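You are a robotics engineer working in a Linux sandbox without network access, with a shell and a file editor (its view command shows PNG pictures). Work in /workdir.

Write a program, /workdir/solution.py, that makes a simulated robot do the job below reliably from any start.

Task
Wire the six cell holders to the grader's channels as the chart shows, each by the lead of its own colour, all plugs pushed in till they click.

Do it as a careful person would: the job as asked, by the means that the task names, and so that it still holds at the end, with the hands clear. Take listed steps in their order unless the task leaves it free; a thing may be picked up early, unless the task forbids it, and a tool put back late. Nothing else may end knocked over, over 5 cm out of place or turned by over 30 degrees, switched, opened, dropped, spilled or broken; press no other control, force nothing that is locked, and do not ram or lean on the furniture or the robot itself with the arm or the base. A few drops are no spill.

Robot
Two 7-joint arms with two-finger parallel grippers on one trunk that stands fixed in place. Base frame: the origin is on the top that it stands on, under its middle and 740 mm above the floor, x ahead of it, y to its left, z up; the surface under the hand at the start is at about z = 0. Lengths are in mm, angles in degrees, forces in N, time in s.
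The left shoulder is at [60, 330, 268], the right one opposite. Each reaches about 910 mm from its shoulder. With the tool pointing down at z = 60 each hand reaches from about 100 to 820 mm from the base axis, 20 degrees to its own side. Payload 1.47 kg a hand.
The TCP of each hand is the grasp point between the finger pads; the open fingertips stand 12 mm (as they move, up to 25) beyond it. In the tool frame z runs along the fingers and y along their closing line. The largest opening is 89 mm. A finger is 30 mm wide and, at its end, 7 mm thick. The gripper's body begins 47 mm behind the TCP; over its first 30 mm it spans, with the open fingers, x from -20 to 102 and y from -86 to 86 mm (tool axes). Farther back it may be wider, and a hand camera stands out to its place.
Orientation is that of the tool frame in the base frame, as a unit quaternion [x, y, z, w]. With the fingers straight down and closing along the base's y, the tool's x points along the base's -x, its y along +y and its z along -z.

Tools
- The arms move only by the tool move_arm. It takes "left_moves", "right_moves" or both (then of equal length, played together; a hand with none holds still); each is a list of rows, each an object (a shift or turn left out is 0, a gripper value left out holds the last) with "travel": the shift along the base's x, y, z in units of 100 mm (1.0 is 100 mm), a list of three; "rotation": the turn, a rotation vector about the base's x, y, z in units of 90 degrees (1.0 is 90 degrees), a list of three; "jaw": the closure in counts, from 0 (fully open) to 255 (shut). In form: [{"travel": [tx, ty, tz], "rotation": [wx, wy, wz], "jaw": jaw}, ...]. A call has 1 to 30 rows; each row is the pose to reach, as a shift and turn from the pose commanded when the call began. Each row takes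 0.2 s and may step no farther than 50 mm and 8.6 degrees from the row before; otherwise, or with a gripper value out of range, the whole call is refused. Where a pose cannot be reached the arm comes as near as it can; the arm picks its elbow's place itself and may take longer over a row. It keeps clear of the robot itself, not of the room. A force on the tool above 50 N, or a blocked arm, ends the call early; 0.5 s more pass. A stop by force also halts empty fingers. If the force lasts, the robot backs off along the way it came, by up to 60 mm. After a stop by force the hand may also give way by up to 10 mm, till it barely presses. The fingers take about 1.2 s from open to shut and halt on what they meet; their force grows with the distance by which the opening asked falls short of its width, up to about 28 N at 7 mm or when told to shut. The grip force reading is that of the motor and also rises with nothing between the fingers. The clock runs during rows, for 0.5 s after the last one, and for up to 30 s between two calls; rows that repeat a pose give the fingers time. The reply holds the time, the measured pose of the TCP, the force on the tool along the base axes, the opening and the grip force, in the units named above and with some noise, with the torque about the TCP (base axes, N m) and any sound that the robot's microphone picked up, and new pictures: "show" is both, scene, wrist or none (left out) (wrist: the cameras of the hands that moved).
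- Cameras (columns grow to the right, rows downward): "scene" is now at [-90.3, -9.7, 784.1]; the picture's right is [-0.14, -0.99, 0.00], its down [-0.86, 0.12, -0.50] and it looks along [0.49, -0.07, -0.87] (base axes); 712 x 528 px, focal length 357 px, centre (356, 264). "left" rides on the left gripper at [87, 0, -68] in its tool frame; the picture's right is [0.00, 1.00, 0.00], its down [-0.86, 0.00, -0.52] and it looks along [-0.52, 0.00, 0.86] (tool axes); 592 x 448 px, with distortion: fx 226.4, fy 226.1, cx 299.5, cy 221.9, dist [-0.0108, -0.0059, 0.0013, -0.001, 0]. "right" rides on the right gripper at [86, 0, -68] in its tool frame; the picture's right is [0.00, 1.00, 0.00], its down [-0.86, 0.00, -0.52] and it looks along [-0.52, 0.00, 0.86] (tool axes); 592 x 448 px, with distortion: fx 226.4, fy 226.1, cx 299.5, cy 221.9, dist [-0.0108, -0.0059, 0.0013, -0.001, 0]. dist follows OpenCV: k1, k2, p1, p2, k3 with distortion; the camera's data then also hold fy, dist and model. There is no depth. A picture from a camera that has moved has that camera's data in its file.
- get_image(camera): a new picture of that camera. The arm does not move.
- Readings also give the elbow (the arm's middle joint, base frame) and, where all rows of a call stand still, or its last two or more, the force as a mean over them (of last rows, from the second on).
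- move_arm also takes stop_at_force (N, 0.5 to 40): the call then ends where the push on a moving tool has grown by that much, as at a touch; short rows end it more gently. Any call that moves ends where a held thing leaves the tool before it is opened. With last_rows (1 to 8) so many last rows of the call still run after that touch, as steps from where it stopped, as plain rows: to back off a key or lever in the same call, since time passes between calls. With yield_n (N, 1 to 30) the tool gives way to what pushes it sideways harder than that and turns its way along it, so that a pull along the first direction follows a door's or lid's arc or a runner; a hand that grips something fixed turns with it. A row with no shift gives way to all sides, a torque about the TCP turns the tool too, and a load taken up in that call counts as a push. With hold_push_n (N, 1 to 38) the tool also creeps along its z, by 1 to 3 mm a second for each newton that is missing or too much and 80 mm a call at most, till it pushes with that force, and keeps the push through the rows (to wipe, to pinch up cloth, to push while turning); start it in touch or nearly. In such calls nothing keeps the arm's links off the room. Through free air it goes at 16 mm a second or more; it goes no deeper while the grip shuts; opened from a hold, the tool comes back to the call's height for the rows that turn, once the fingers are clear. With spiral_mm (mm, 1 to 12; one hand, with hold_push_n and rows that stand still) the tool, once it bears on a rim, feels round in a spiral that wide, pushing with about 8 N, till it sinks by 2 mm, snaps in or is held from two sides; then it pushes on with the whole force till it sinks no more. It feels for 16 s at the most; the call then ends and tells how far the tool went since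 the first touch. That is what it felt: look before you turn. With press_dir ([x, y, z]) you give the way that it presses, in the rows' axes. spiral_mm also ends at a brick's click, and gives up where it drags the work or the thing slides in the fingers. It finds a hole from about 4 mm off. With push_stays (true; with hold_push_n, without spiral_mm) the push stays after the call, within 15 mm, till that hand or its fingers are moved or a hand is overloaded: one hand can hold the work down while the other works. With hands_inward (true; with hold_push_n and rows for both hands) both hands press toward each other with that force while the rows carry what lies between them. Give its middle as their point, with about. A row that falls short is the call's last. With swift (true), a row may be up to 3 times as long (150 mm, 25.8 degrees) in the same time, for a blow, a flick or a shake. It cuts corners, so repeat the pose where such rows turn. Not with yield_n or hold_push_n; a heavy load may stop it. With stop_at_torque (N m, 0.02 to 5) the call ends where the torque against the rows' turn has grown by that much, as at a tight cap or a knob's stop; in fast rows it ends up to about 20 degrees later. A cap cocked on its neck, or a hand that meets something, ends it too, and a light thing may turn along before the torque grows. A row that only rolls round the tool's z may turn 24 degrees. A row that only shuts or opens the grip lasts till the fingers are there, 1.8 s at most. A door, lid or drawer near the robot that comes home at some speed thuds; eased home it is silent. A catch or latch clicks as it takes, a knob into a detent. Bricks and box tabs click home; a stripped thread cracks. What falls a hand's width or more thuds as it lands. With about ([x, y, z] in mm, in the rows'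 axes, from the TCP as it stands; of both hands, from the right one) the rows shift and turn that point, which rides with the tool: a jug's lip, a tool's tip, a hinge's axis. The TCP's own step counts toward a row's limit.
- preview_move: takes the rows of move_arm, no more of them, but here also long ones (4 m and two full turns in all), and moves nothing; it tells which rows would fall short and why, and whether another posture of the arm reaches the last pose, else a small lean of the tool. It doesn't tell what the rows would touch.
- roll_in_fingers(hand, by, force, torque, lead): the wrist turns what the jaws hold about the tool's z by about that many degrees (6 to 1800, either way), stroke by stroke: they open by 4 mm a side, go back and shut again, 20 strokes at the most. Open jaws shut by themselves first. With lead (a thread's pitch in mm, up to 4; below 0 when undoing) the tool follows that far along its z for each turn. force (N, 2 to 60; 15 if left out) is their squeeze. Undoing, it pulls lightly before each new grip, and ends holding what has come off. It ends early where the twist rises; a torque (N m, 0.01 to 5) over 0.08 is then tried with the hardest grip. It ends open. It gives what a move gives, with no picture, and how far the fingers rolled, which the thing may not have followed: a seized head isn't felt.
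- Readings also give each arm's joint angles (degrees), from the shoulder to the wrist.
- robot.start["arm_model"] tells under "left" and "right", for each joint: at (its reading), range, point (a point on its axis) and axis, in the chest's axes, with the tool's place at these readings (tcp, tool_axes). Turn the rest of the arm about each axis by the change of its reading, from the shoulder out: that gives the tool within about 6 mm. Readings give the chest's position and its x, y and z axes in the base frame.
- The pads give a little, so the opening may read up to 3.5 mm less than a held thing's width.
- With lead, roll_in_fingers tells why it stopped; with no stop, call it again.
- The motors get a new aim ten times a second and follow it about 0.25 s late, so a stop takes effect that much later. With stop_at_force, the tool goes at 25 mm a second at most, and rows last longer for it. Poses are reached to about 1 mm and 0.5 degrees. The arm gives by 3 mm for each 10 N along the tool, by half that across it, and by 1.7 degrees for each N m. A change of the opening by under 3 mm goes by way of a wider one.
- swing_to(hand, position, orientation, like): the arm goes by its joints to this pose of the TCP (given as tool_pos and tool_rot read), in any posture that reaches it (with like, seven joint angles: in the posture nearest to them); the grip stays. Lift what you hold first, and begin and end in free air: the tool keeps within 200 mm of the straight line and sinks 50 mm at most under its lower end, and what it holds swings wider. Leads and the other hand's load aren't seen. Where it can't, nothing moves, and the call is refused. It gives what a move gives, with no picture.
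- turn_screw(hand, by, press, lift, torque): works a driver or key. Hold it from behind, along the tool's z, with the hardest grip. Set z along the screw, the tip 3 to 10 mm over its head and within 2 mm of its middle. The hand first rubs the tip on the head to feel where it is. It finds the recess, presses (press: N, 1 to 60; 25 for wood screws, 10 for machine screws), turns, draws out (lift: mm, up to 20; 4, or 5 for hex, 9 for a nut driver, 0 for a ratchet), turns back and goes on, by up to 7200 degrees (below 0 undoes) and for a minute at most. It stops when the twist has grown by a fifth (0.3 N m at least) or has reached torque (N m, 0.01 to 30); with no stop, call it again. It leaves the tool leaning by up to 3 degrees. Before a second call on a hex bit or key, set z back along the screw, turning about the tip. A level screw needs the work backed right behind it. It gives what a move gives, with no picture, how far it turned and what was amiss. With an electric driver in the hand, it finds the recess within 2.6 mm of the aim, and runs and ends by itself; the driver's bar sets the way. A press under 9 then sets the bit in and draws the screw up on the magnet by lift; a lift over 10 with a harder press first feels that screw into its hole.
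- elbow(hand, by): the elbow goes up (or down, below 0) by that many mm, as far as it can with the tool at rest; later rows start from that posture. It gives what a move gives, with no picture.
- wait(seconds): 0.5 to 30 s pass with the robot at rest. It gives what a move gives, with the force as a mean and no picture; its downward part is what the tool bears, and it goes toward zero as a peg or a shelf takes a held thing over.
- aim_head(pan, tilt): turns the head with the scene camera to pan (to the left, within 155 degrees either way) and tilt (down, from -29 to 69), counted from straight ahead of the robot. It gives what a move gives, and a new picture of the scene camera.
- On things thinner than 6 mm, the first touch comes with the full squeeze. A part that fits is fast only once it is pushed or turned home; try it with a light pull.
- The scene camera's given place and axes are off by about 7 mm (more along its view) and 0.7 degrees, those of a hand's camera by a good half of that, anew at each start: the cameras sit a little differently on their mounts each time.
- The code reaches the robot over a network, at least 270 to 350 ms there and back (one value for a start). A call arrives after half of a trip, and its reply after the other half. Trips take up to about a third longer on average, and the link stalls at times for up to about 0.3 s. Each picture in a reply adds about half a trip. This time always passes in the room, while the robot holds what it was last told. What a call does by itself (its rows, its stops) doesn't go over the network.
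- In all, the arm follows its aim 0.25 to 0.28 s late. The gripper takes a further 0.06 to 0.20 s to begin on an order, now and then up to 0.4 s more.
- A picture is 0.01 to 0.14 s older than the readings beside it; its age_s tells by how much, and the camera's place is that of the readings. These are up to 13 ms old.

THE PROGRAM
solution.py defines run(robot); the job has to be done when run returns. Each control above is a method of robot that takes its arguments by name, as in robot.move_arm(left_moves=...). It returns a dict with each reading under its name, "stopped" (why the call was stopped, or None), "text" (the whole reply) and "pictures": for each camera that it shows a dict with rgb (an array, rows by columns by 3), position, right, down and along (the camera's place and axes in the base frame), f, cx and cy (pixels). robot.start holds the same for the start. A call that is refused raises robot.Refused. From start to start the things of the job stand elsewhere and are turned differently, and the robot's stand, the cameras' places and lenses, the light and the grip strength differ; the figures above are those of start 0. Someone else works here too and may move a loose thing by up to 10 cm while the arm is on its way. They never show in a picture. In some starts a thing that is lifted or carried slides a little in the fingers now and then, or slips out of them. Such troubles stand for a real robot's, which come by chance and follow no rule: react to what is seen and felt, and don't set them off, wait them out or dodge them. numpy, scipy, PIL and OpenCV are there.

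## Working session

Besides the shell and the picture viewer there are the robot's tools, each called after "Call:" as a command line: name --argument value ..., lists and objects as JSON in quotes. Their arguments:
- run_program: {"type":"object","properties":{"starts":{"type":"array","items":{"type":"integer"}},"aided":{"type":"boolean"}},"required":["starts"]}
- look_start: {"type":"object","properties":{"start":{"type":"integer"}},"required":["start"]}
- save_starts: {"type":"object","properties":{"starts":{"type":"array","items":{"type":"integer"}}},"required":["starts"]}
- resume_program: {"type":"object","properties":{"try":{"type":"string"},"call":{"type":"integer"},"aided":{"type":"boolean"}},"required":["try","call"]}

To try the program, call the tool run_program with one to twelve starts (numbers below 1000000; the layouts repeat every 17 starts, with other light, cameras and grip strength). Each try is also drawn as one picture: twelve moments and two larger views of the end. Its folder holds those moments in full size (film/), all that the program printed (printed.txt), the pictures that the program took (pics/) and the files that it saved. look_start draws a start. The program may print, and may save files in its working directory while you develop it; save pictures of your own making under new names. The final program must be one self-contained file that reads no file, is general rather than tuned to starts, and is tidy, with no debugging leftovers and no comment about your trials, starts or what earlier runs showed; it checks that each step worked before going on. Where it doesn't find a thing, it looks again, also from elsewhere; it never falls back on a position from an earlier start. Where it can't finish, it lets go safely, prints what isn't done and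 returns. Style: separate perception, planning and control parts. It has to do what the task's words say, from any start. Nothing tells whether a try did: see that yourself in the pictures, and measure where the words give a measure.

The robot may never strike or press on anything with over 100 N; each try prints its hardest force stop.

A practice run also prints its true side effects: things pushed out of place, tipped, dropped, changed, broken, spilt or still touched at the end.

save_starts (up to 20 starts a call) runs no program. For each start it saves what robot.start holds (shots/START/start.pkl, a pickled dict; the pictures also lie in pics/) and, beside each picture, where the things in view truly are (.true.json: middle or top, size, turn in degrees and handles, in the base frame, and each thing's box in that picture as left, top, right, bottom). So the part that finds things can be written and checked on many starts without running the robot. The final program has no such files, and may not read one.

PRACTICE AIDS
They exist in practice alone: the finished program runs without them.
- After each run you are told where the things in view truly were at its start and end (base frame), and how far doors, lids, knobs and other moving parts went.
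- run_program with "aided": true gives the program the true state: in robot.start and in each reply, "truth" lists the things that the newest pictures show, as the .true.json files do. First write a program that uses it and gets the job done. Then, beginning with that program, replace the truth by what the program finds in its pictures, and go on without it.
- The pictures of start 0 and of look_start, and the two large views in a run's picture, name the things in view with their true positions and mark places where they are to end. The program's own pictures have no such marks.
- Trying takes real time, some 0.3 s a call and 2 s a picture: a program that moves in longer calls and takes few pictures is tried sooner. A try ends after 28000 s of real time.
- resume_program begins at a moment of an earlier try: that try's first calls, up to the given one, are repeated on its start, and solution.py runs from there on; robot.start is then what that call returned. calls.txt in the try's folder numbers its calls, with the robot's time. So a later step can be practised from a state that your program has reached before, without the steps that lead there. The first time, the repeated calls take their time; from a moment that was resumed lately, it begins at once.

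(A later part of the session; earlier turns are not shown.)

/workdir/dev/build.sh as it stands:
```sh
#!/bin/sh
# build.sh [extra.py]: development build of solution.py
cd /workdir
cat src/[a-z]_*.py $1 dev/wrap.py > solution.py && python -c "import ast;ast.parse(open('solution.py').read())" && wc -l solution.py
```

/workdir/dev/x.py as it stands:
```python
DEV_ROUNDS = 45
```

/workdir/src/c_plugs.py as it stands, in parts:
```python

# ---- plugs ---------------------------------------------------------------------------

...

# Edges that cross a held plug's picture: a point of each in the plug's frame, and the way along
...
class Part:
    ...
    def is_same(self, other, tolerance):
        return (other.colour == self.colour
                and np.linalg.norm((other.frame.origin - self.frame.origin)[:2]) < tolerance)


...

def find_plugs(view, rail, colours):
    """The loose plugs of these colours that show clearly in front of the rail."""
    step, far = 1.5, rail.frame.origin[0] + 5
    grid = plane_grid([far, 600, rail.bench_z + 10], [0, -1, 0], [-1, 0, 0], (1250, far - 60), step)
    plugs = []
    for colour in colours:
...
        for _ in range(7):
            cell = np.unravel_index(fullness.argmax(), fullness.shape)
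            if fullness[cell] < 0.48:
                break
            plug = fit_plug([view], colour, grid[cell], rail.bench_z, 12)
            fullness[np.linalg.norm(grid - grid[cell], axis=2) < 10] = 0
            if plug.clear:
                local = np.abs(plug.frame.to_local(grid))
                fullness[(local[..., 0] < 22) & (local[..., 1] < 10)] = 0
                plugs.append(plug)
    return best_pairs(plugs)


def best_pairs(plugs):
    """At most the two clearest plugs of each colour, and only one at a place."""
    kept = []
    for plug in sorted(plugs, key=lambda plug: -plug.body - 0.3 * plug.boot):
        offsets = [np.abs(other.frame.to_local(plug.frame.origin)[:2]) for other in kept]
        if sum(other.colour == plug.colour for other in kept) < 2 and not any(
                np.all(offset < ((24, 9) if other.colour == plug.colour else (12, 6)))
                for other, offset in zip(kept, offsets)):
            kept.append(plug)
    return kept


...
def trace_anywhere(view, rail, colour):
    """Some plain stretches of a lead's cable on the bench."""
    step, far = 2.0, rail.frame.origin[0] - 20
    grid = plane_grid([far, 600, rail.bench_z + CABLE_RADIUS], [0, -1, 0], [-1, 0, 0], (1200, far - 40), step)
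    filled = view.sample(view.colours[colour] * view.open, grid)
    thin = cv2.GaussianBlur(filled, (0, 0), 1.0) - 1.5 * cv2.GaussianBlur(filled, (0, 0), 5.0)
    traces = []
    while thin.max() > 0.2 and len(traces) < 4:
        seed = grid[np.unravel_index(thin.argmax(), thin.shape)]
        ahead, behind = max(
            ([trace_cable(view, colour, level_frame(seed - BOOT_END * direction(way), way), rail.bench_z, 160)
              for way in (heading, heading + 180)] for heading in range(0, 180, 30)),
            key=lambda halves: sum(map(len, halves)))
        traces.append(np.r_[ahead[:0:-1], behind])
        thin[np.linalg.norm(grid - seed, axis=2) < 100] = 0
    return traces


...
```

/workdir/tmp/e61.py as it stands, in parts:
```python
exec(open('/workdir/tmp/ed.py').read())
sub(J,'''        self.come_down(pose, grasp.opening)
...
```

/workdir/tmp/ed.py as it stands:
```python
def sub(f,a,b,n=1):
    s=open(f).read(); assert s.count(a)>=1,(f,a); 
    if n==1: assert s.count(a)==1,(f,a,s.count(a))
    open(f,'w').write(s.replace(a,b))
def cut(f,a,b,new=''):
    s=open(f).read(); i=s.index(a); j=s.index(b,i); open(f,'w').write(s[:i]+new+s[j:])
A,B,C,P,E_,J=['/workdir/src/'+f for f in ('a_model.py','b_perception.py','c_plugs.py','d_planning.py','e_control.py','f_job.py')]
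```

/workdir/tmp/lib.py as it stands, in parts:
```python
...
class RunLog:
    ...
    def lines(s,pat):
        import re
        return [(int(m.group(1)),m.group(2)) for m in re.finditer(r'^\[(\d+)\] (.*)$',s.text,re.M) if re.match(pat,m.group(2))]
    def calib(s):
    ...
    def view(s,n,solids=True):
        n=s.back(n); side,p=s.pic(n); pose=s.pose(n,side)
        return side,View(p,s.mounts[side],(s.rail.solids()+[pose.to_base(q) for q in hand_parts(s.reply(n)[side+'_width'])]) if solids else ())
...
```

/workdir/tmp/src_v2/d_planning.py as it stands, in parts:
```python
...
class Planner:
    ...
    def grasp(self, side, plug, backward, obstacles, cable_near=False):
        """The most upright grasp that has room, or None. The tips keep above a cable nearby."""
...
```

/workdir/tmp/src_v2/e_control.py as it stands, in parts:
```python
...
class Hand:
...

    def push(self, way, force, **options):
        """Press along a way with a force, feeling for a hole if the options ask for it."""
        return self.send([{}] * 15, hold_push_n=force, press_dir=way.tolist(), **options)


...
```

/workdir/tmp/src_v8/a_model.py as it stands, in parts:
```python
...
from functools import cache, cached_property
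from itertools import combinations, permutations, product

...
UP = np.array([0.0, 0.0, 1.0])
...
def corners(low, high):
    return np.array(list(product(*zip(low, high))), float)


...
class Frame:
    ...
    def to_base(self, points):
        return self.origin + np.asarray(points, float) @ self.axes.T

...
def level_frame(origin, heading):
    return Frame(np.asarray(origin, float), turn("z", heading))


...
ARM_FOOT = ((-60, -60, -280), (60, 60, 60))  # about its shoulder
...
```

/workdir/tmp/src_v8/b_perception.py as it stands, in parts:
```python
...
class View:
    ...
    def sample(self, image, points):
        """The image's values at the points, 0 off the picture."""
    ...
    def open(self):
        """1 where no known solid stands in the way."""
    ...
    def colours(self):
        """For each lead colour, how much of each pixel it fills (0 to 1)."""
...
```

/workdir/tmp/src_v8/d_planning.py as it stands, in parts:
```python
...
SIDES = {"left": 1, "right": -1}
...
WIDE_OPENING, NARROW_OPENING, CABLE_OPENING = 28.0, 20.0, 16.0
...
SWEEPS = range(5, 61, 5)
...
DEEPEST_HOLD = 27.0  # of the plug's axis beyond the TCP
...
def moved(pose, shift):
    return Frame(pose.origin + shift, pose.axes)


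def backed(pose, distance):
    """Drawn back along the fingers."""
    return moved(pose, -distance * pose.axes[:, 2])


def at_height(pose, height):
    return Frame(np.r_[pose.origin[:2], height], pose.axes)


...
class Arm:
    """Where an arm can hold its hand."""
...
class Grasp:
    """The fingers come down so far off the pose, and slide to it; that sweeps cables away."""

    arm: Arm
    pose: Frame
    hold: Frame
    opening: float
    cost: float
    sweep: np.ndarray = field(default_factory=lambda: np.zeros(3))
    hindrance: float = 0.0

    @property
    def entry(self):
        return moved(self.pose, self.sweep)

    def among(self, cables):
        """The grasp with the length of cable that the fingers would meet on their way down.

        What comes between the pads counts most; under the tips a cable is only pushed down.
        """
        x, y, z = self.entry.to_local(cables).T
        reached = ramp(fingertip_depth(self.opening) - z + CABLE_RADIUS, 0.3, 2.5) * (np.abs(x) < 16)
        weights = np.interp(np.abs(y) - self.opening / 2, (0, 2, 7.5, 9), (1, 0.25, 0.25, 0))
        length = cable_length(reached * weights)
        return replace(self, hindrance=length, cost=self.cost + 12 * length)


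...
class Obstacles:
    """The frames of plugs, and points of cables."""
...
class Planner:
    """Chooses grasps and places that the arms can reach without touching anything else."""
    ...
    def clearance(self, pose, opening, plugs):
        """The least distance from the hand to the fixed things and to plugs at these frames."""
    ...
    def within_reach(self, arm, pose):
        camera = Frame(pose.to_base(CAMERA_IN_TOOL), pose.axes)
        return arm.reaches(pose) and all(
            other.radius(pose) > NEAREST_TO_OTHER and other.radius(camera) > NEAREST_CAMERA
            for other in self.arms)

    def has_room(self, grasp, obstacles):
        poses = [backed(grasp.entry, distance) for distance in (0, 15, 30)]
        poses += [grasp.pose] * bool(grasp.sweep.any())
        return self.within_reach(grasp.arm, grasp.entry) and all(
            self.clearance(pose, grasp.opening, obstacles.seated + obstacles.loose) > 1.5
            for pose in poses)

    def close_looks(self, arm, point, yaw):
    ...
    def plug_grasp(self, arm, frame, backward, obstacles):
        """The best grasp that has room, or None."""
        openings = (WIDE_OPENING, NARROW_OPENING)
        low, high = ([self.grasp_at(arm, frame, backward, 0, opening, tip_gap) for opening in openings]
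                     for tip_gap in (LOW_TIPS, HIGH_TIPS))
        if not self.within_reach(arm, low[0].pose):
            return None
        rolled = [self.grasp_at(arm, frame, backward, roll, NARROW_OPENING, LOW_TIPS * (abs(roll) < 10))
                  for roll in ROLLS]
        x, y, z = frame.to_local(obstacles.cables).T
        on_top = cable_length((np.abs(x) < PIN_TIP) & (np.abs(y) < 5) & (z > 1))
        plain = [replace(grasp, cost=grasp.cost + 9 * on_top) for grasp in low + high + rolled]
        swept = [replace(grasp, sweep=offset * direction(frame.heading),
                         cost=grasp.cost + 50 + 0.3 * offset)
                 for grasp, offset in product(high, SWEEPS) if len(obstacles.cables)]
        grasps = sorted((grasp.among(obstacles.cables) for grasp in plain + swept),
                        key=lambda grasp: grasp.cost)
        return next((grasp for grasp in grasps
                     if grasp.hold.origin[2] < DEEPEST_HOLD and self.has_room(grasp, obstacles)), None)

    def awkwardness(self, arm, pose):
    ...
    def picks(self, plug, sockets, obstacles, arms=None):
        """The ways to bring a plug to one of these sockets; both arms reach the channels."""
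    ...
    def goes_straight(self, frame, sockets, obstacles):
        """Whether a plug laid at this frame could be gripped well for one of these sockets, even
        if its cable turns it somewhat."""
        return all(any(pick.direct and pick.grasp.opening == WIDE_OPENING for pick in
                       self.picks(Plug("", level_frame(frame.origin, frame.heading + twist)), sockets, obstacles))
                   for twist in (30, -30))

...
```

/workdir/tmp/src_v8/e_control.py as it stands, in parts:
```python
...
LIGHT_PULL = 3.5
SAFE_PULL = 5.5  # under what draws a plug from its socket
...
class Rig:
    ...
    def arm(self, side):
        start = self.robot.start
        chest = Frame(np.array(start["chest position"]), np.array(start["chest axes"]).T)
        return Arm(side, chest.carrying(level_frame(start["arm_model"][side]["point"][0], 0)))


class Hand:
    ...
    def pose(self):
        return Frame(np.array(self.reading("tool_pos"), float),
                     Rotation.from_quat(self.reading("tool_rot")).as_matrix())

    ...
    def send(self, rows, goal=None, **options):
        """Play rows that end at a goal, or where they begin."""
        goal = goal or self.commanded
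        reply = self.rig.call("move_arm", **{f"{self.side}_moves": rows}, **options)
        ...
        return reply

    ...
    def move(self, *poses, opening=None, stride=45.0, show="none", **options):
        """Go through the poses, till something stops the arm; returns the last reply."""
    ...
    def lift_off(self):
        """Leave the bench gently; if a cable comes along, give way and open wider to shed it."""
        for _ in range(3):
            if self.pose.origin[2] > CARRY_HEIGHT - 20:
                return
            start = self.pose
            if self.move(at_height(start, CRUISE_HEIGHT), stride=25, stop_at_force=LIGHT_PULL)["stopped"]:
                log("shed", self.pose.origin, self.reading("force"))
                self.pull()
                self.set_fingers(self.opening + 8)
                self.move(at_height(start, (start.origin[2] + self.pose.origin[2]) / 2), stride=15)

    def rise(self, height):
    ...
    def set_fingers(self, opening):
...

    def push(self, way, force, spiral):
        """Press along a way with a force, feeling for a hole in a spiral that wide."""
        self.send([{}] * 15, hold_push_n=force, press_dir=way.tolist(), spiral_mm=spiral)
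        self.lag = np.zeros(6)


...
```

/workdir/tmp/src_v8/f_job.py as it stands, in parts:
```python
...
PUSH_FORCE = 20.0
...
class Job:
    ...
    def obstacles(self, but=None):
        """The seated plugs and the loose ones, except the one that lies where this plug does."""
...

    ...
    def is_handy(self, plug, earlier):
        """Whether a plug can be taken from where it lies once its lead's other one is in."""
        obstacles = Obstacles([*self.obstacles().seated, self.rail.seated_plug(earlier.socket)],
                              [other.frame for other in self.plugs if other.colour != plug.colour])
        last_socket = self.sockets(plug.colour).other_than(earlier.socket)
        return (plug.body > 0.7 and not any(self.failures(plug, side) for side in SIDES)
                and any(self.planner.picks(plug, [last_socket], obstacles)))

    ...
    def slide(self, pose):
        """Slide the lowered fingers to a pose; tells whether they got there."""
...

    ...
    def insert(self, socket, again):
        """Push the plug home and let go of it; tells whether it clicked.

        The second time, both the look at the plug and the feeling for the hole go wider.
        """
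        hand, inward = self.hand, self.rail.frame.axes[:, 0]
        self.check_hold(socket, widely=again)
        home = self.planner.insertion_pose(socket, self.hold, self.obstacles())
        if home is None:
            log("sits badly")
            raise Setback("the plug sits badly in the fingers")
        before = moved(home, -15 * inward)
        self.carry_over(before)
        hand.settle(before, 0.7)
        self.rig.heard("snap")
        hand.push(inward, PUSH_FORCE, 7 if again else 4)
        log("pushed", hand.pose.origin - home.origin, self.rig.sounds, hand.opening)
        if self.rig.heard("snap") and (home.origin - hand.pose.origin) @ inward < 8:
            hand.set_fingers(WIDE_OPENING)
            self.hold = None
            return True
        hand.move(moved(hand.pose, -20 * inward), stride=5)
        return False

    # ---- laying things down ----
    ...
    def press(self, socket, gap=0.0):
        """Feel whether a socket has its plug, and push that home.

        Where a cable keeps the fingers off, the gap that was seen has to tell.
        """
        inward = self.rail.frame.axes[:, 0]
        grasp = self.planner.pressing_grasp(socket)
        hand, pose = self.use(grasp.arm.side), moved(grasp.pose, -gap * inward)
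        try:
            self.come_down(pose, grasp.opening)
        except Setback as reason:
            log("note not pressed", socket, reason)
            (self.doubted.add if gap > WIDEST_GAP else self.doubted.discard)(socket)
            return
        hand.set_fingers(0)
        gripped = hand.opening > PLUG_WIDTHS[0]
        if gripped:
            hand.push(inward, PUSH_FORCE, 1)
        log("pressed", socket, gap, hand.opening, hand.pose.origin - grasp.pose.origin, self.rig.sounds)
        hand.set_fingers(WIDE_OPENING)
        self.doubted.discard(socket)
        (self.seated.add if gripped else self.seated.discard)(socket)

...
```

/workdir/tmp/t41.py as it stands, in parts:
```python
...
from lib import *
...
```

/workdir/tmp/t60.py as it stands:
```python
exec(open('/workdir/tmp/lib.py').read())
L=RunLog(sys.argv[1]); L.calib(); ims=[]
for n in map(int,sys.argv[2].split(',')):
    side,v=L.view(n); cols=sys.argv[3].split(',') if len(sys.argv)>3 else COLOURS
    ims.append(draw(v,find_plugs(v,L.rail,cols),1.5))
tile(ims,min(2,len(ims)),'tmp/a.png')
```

View /workdir/tmp/a.png

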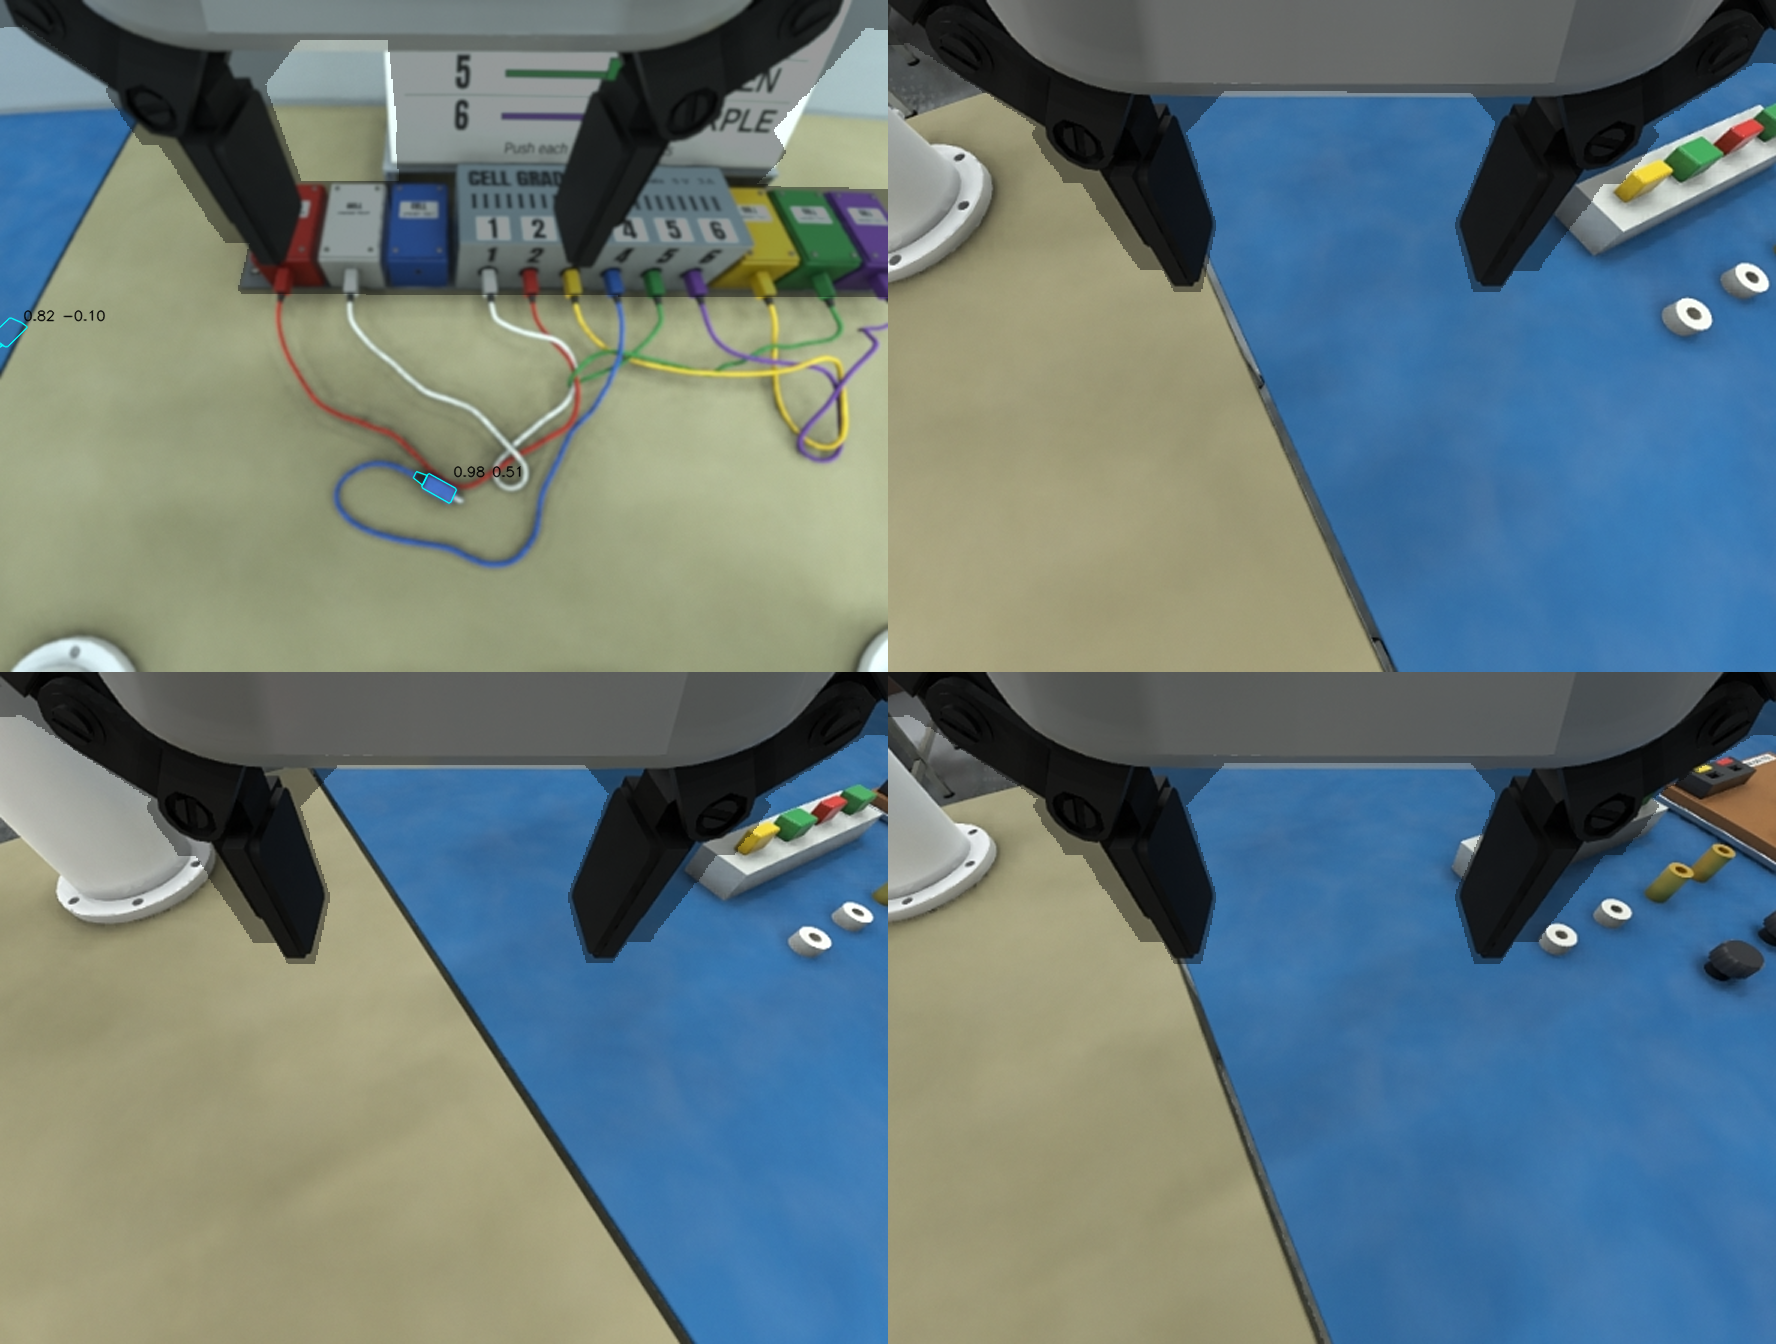

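```bash
cd /workdir; cp -r src tmp/src_v8; cat > tmp/e62.py <<'E'
exec(open('/workdir/tmp/ed.py').read())
sub(C,'''        filled = view.sample(view.colours[colour] * view.open, grid)
        small = cv2.dilate(cv2.blur(filled, (41, 41)), np.ones((31, 31))) < 0.5
        fullness = cv2.GaussianBlur(filled, (0, 0), 4.0 / step) * small
''','''        fullness = cv2.GaussianBlur(view.sample(view.colours[colour] * view.open, grid), (0, 0), 4.0 / step)
        _, patches = cv2.connectedComponents(np.uint8(fullness > 0.48))
        fullness[np.bincount(patches.ravel())[patches] * step ** 2 > LARGEST_PATCH] = 0
''')
sub(C,'''# ---- plugs ---------------------------------------------------------------------------
''','''# ---- plugs ---------------------------------------------------------------------------

LARGEST_PATCH = 3500.0  # of one colour that may be plugs, in square mm
''')
E
python tmp/e62.py; cat > tmp/t61.py <<'E'
# compare old and new find_plugs on the overviews of runs
exec(open('/workdir/tmp/lib.py').read())
import re
src=open('/workdir/tmp/src_v8/c_plugs.py').read()
a=src.index('def find_plugs'); b=src.index('def best_pairs')
exec(src[a:b].replace('def find_plugs','def old_plugs'))
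tot=diff=0
for d in sys.argv[1:]:
    L=RunLog(d); L.calib()
    for n,t in L.lines('plugs ')[::int(os.environ.get('S',2))]:
        cols=list(eval([t for m,t in L.lines('ranks') if m==n][0][6:]))
        side,v=L.view(n)
        v.solids=list(v.solids)+[level_frame([60,330*s,268],0).to_base(corners(*ARM_FOOT)) for s in (1,-1)]
        o,w=old_plugs(v,L.rail,cols),find_plugs(v,L.rail,cols); tot+=1
        f=lambda ps,qs:[(p.colour,*p.frame.origin[:2].round(),round(p.body,2),round(p.boot,2)) for p in ps if not any(p.is_same(q,4) for q in qs)]
        if f(o,w) or f(w,o): diff+=1; print(d,n,'old only',np.array(f(o,w)).tolist(),'new only',np.array(f(w,o)).tolist(),flush=True)
print(tot,diff)
E
(S=1 timeout 550 python tmp/t61.py 024_start47 023_start6 024_start38 > tmp/o1.txt 2>&1 &  S=2 timeout 550 python tmp/t61.py 024_start41 024_start43 024_start45 024_start49 024_start36 > tmp/o2.txt 2>&1; wait); cat tmp/o1.txt tmp/o2.txt
```

```text
024_start47 300 old only [['blue', '384.0', '524.0', '0.82', '-0.1']] new only []
023_start6 325 old only [['blue', '215.0', '571.0', '0.75', '-0.14']] new only [['blue', '356.0', '-134.0', '0.75', '-0.29']]
023_start6 331 old only [['blue', '123.0', '570.0', '0.73', '-0.09']] new only []
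023_start6 337 old only [['blue', '122.0', '570.0', '0.82', '-0.17']] new only [['blue', '356.0', '-132.0', '0.72', '-0.33']]
023_start6 343 old only [['blue', '139.0', '572.0', '0.79', '-0.29']] new only []
75 5
42 0
```

```bash
cd /workdir; cat > tmp/e63.py <<'E'
exec(open('/workdir/tmp/ed.py').read())
sub(E_,'''                self.move(at_height(start, (start.origin[2] + self.pose.origin[2]) / 2), stride=15)
''','''                self.move(at_height(start, (start.origin[2] + self.pose.origin[2]) / 2), stride=3,
                          stop_at_force=SAFE_PULL)
''')
sub(E_,'''    def push(self, way, force, spiral):
        """Press along a way with a force, feeling for a hole in a spiral that wide."""
        self.send([{}] * 15, hold_push_n=force, press_dir=way.tolist(), spiral_mm=spiral)
''','''    def push(self, way, force, **options):
        """Press along a way with a force."""
        self.send([{}] * 15, hold_push_n=force, press_dir=way.tolist(), **options)
''')
sub(J,'''        hand.push(inward, PUSH_FORCE, 7 if again else 4)
''','''        hand.push(inward, PUSH_FORCE, spiral_mm=7 if again else 4)
''')
sub(J,'''            hand.set_fingers(WIDE_OPENING)
            self.hold = None
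            return True
        hand.move(moved(hand.pose, -20 * inward), stride=5)
        return False
''','''            self.leave_socket()
            return True
        hand.move(moved(hand.pose, -20 * inward), stride=5)
        return False

    def leave_socket(self):
        """Open the fingers, and take them far enough from the sockets' face to be lifted."""
        hand = self.hand
        hand.set_fingers(WIDE_OPENING)
        self.hold = None
        hand.move(moved(hand.pose, 6 * (UP - self.rail.frame.axes[:, 0])), stride=4.5,
                  stop_at_force=LIGHT_PULL)
''')
sub(J,'''            hand.push(inward, PUSH_FORCE, 1)
''','''            hand.push(inward, PUSH_FORCE)
''')
sub(J,'''        hand.set_fingers(WIDE_OPENING)
        self.doubted.discard(socket)
''','''        self.leave_socket()
        self.doubted.discard(socket)
''')
E
python tmp/e63.py; python tmp/rounds.py 024_start38 -a | cut -c1-230
```

```text
== 024_start38
  20 P whi(288,-271,96) r>3 @23 g13.0 (-1.25,2.0) OK
  40 P whi(241,-254,72) r>1 @43 sw20 down[0,0,-7] !!something is under the fingers
  50 D whi(256,-353,148) r>108 @53 h0 g3.5
  73 P whi(296,-237,75) r>1 @76 g13.0 (0.0,6.0) OK
  95 P gre(292,-41,-51) r>7 @98 b0.6/0.74 sw60 h21 !!cables lie about the plug
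  99 P gre(259,-61,-48) r>7 @102 g13.3 haul [244.6 -15.9 552.7] (-1.75,0.0) OK
  125 P gre(218,-34,69) r>10 @128 g12.6 (-1.25,2.0) OK
  143 P red(259,-150,-99) r>4 @146 sw50 slid[1,0,0] g5.6 !!the fingers did not close on the plug alone
  155 P red(258,-119,-111) r>4 @158 b0.76/0.66 sw60 slid[0,-1,1] g13.2 haul [224.6 -35.9 550.5] (-1.5,0.0) OK
  182 P red(199,-55,78) l>0 @186 g13.1 (-0.75,1.0) OK swing
  207 P yel(329,-152,66) l>5 @211 h2 g12.7 haul [264.5 164.1 549. ] (-0.25,1.0) OK
  235 P yel(252,141,75) r>9 @239 g13.3 (-1.0,2.0) OK swing
  257 P blu(121,-124,-102) r>6 @260 h1 g13.3 haul [124.6 44. 553.2] (-1.75,0.0) OK
  283 P blu(116,35,84) l>2 @287 g12.7 (-0.5,0.0) NOCLICK [-1.9 0.8 1.2] (0.25,0.0) OK
  311 D pur(271,-72,175) l>76 @315 h23 !!the cable does not lie free there swing
  318 D pur(332,-54,-150) l>124 @322 h18 !!the cable does not lie free there
  324 D pur(303,-66,-156) l>92 @328 h14 !!the cable does not lie free there
  330 D pur(272,-72,-179) l>60 @334 h24 !!the cable does not lie free there
  336 D pur(332,-54,-150) l>124 @340 h18 !!the cable does not lie free there
  342 D pur(308,-64,-157) l>116 @346 h16 * down[0,1,-5] !!something is under the fingers
  353 D pur(272,-72,-178) l>60 @357 None !!the cable does not lie free there
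  359 D pur(332,-54,-150) l>140 @363 h18 * down[0,1,-5] !!something is under the fingers
  369 D pur(272,-72,180) l>60 @373 None !!the cable does not lie free there
  375 D pur(303,-66,-159) l>92 @379 h18 * down[2,1,-4] !!something is under the fingers
  386 D pur(332,-54,-152) l>140 @390 h21 down[1,1,-3] g4.4 pull3 * pull2 * pull3 * pull2 <<stopped in row 3 (left hand): the held thing left the tool; the commanded pose is >> pull3 * pull3 * pull3 * pull3 * pull3 !!the lead is ca
  420 P pur(212,-86,-171) r>8 @424 roll7 h3 g13.4 * pull2 pull0 (0.25,0.0) OK
  446 P pur(152,-86,-171) r>11 @449 sw45 slid[-1,0,0] g1.2 !!the fingers did not close on the plug alone
  457 P pur(192,-72,-138) r>11 @460 INDIRECT g13.3 lay aside [218.6 -75.9 25.7]
  473 P pur(219,-84,6) r>11 @477 dip-10 z11 g18.4 (2.5,-3.0) OK swing pressed 0 0.0 12.8 [0.7 0.1 0.4] [] pressed 1 0.0 12.8 [2.3 0.8 0.8] [] pressed 2 0.0 12.8 [2.8 0.5 -0.7] [] * shed [380.8 27.8 79.5] [-2.3, 1.3, 4.0] pull4 * s
```

```bash
cd /workdir; python tmp/t60.py 024_start38 19,256,311,420 purple; grep -n "plugs\|task" runs/024_start38*/log.txt | cut -c1-330 | sed -n '1,4p;24,40p'
```

```text
4:[20] plugs [('white', 245.0, -255.0, 87, 1.0), ('purple', 149.0, -222.0, 126, 0.9), ('blue', 159.0, -134.0, -102, 1.0), ('purple', 180.0, -200.0, 126, 1.0), ('blue', 121.0, -124.0, -105, 1.0), ('red', 259.0, -150.0, -99, 1.0), ('green', 259.0, -61.0, -48, 0.9), ('green', 293.0, -41.0, -51, 0.9), ('white', 288.0, -271.0, 96, 1.
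6:[20] task Pick white [ 288.3 -270.8    6.5] 96.0 right [-84.  -0.   0.] 3 True cost 42.32 
14:[40] plugs [('white', 241.0, -254.0, 72, 1.0), ('purple', 158.0, -214.0, 120, 1.0), ('blue', 121.0, -124.0, -105, 1.0), ('purple', 190.0, -190.0, 120, 1.0), ('green', 259.0, -61.0, -48, 1.0), ('red', 259.0, -150.0, -99, 1.0), ('blue', 159.0, -134.0, -102, 1.0), ('red', 299.0, -156.0, -99, 0.9), ('green', 293.0, -41.0, -51, 0.
16:[40] task Pick white [ 241.4 -254.2    6.5] 72.0 right [-108.   -0.    0.] 1 True cost -965.17 
102:[207] task Pick yellow [ 328.6 -152.3    6.5] 66.0 left [66. -0.  0.] 5 True cost 255.82 HAUL
111:[235] plugs [('purple', 192.0, -58.0, 171, 1.0), ('purple', 211.0, -74.0, 168, 1.0), ('blue', 185.0, -44.0, 168, 1.0), ('yellow', 252.0, 141.0, 75, 1.0), ('blue', 121.0, -123.0, -102, 1.0)]
113:[235] task Pick yellow [251.6 141.    6.5] 75.0 right [-105.   -0.    0.] 9 True cost -1213.39 
122:[257] plugs [('blue', 185.0, -44.0, 168, 1.0), ('purple', 192.0, -59.0, 171, 1.0), ('purple', 211.0, -75.0, 171, 1.0), ('blue', 121.0, -124.0, -102, 1.0)]
124:[257] task Pick blue [ 120.7 -123.6    6.5] -102.0 right [-102.   -0.    0.] 6 True cost 461.08 HAUL
133:[283] plugs [('purple', 197.0, -54.0, 165, 1.0), ('purple', 212.0, -70.0, 165, 1.0), ('blue', 116.0, 35.0, 84, 1.0)]
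135:[283] task Pick blue [116.2  35.2   6.5] 84.0 left [84. -0.  0.] 2 True cost -965.46 
146:[311] plugs [('purple', 211.0, -71.0, 180, 1.0), ('purple', 197.0, -54.0, 165, 0.8)]
148:[311] task Draw purple [270.8 -72.1   1.8] 174.99 left [175.  -0.   0.] 76.0 None cost 537.26 
152:[318] plugs [('purple', 211.0, -71.0, 180, 1.0), ('purple', 197.0, -54.0, 165, 0.8)]
154:[318] task Draw purple [331.7 -53.5   1.8] -150.5 left [209.5  -0.    0. ] 124.0 None cost 551.57 
157:[324] plugs [('purple', 211.0, -71.0, 180, 1.0), ('purple', 197.0, -53.0, 165, 0.8)]
159:[324] task Draw purple [303.  -66.3   1.8] -156.33 left [203.7  -0.    0. ] 92.0 None cost 886.84 
162:[330] plugs [('purple', 211.0, -71.0, 180, 1.0), ('purple', 196.0, -53.0, 165, 0.8)]
164:[330] task Draw purple [271.7 -72.5   1.8] -179.17 left [180.8  -0.    0. ] 60.0 None cost 1110.03 
167:[336] plugs [('purple', 211.0, -71.0, 180, 1.0), ('purple', 197.0, -54.0, 165, 0.8)]
169:[336] task Draw purple [331.9 -53.5   1.8] -150.5 left [209.5  -0.    0. ] 124.0 None cost 1348.63 
```

View /workdir/tmp/a.png

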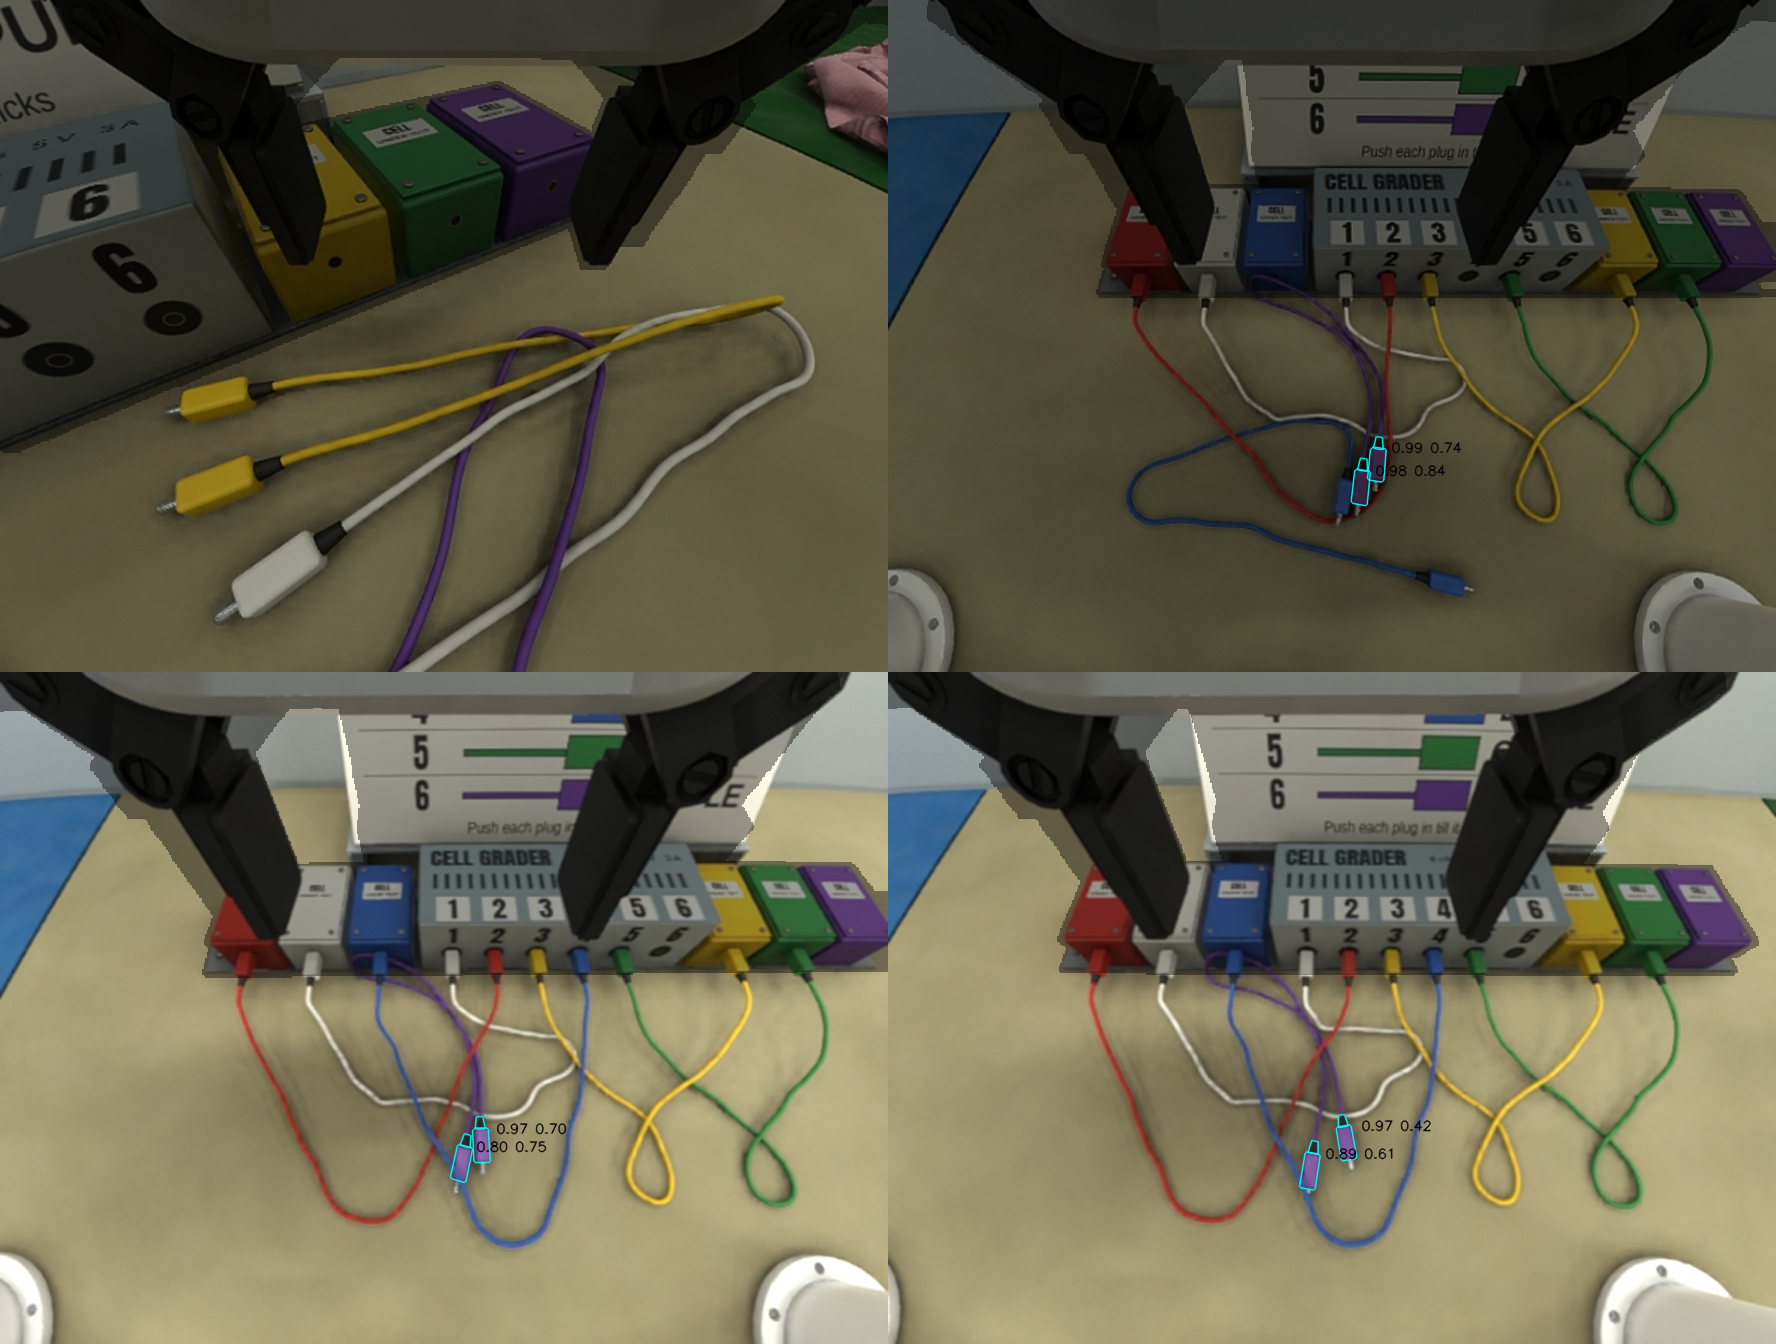

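```bash
cd /workdir; sed -n '245,265p' src/d_planning.py; cat > tmp/e64.py <<'E'
exec(open('/workdir/tmp/ed.py').read())
sub(P,'''    def has_room(self, grasp, obstacles):
        poses = [backed(grasp.entry, distance) for distance in (0, 15, 30)]
        poses += [grasp.pose] * bool(grasp.sweep.any())
        return self.within_reach(grasp.arm, grasp.entry) and all(
            self.clearance(pose, grasp.opening, obstacles.seated + obstacles.loose) > 1.5
            for pose in poses)
''','''    def has_room(self, grasp, obstacles, nudging=False):
        """With nudging, the fingers may push loose plugs away as they slide."""
        plugs = obstacles.seated + obstacles.loose
        tests = [(backed(grasp.entry, distance), plugs) for distance in (0, 15, 30)]
        tests += [(grasp.pose, obstacles.seated if nudging else plugs)] * bool(grasp.sweep.any())
        return self.within_reach(grasp.arm, grasp.entry) and all(
            self.clearance(pose, grasp.opening, frames) > 1.5 for pose, frames in tests)
''')
sub(P,'''                 for grasp, offset in product(high, SWEEPS) if len(obstacles.cables)]
        grasps = sorted((grasp.among(obstacles.cables) for grasp in plain + swept),
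                        key=lambda grasp: grasp.cost)
        return next((grasp for grasp in grasps
                     if grasp.hold.origin[2] < DEEPEST_HOLD and self.has_room(grasp, obstacles)), None)
''','''                 for grasp, offset in product(high, SWEEPS)]
        grasps = sorted((grasp.among(obstacles.cables) for grasp in plain + swept
                         if grasp.hold.origin[2] < DEEPEST_HOLD), key=lambda grasp: grasp.cost)
        roomy = (grasp for grasp in grasps if self.has_room(grasp, obstacles))
        nudging = (replace(grasp, cost=grasp.cost + 180) for grasp in grasps
                   if grasp.sweep.any() and self.has_room(grasp, obstacles, nudging=True))
        return next(chain(roomy, nudging), None)
''')
sub(P,'''        return all(any(pick.direct and pick.grasp.opening == WIDE_OPENING for pick in
''','''        return all(any(pick.direct and pick.grasp.is_plain for pick in
''')
sub(P,'''    def among(self, cables):''','''    @property
    def is_plain(self):
        return self.opening == WIDE_OPENING and not self.sweep.any()

    def among(self, cables):''')
sub(A,'from itertools import combinations','from itertools import chain, combinations')
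sub(J,'''                and any(self.planner.picks(plug, [last_socket], obstacles)))''','''                and any(not pick.grasp.sweep.any()
                        for pick in self.planner.picks(plug, [last_socket], obstacles)))''')
E
python tmp/e64.py; cat > tmp/t62.py <<'E'
exec(open('/workdir/tmp/lib.py').read())
L=RunLog('024_start38'); L.calib()
arms=[Arm(s,level_frame([60,330*SIDES[s],268],0)) for s in SIDES]
pl=Planner(L.rail,arms)
for n in (256,311):
    side,v=L.view(n); ps=find_plugs(v,L.rail,['purple','blue'] if n<300 else ['purple'])
    for p in ps:
        t=time.time(); ob=Obstacles([],[q.frame for q in ps if q is not p])
        print(n,p.colour,p.frame.origin,[(k.grasp.arm.side,k.socket,round(k.cost),k.grasp.opening,round(np.linalg.norm(k.grasp.sweep))) for k in pl.picks(p,[8,11],ob)],round(time.time()-t,2))
E
python tmp/t62.py
```

```text
                  if np.linalg.norm(frame.origin - pose.origin) < 110]
        return min(np.linalg.norm(np.maximum(np.maximum(low - local, local - high), 0), axis=1).min()
                   for frame, low, high in boxes for local in [frame.to_local(points)])

    def within_reach(self, arm, pose):
        camera = Frame(pose.to_base(CAMERA_IN_TOOL), pose.axes)
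        return arm.reaches(pose) and all(
            other.radius(pose) > NEAREST_TO_OTHER and other.radius(camera) > NEAREST_CAMERA
            for other in self.arms)

    def has_room(self, grasp, obstacles):
        poses = [backed(grasp.entry, distance) for distance in (0, 15, 30)]
        poses += [grasp.pose] * bool(grasp.sweep.any())
        return self.within_reach(grasp.arm, grasp.entry) and all(
            self.clearance(pose, grasp.opening, obstacles.seated + obstacles.loose) > 1.5
            for pose in poses)

    def close_looks(self, arm, point, yaw):
        """Poses that show a place of the bench from three sides, with about this yaw."""
        hidden_from = max(-self.rail.frame.to_local(point)[0] - 30, 0)
        for shift, twist in product(CLOSE_SHIFTS, sorted(range(-180, 180, 20), key=abs)):
256 blue [185.  -43.9   6.5] [('left', 8, 301, 28.0, 35), ('left', 11, 518, 28.0, 35), ('right', 8, 383, 28.0, 35), ('right', 11, 443, 28.0, 35)] 0.69
256 purple [192.2 -59.1   6.5] [('left', 8, 307, 28.0, 55), ('left', 11, 524, 28.0, 55), ('right', 8, 388, 28.0, 55), ('right', 11, 448, 28.0, 55)] 0.61
256 purple [211.1 -74.5   6.5] [] 0.63
256 blue [ 120.7 -123.6    6.5] [('left', 8, 61, 28.0, 0), ('left', 11, 279, 28.0, 0), ('right', 8, 135, 28.0, 0), ('right', 11, 195, 28.0, 0)] 0.02
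311 purple [211.1 -71.4   6.5] [('left', 8, 310, 28.0, 60), ('left', 11, 527, 28.0, 60), ('right', 8, 388, 28.0, 60), ('right', 11, 448, 28.0, 60)] 0.54
311 purple [196.7 -53.5   6.5] [('left', 8, 299, 28.0, 30), ('left', 11, 516, 28.0, 30), ('left', 8, 308, 28.0, 30), ('left', 11, 526, 28.0, 30), ('right', 8, 381, 28.0, 30), ('right', 11, 441, 28.0, 30), ('right', 8, 282, 28.0, 30), ('right', 11, 342, 28.0, 30)] 0.62
```

```bash
cd /workdir; echo "DEV_ROUNDS = 50" > dev/x.py; dev/build.sh dev/x.py; timeout 400 python tmp/dry.py 1 2>&1 | tail -8 | cut -c1-200
```

```text
2136 solution.py
12
All six leads are plugged in as the chart shows.
444 calls
```

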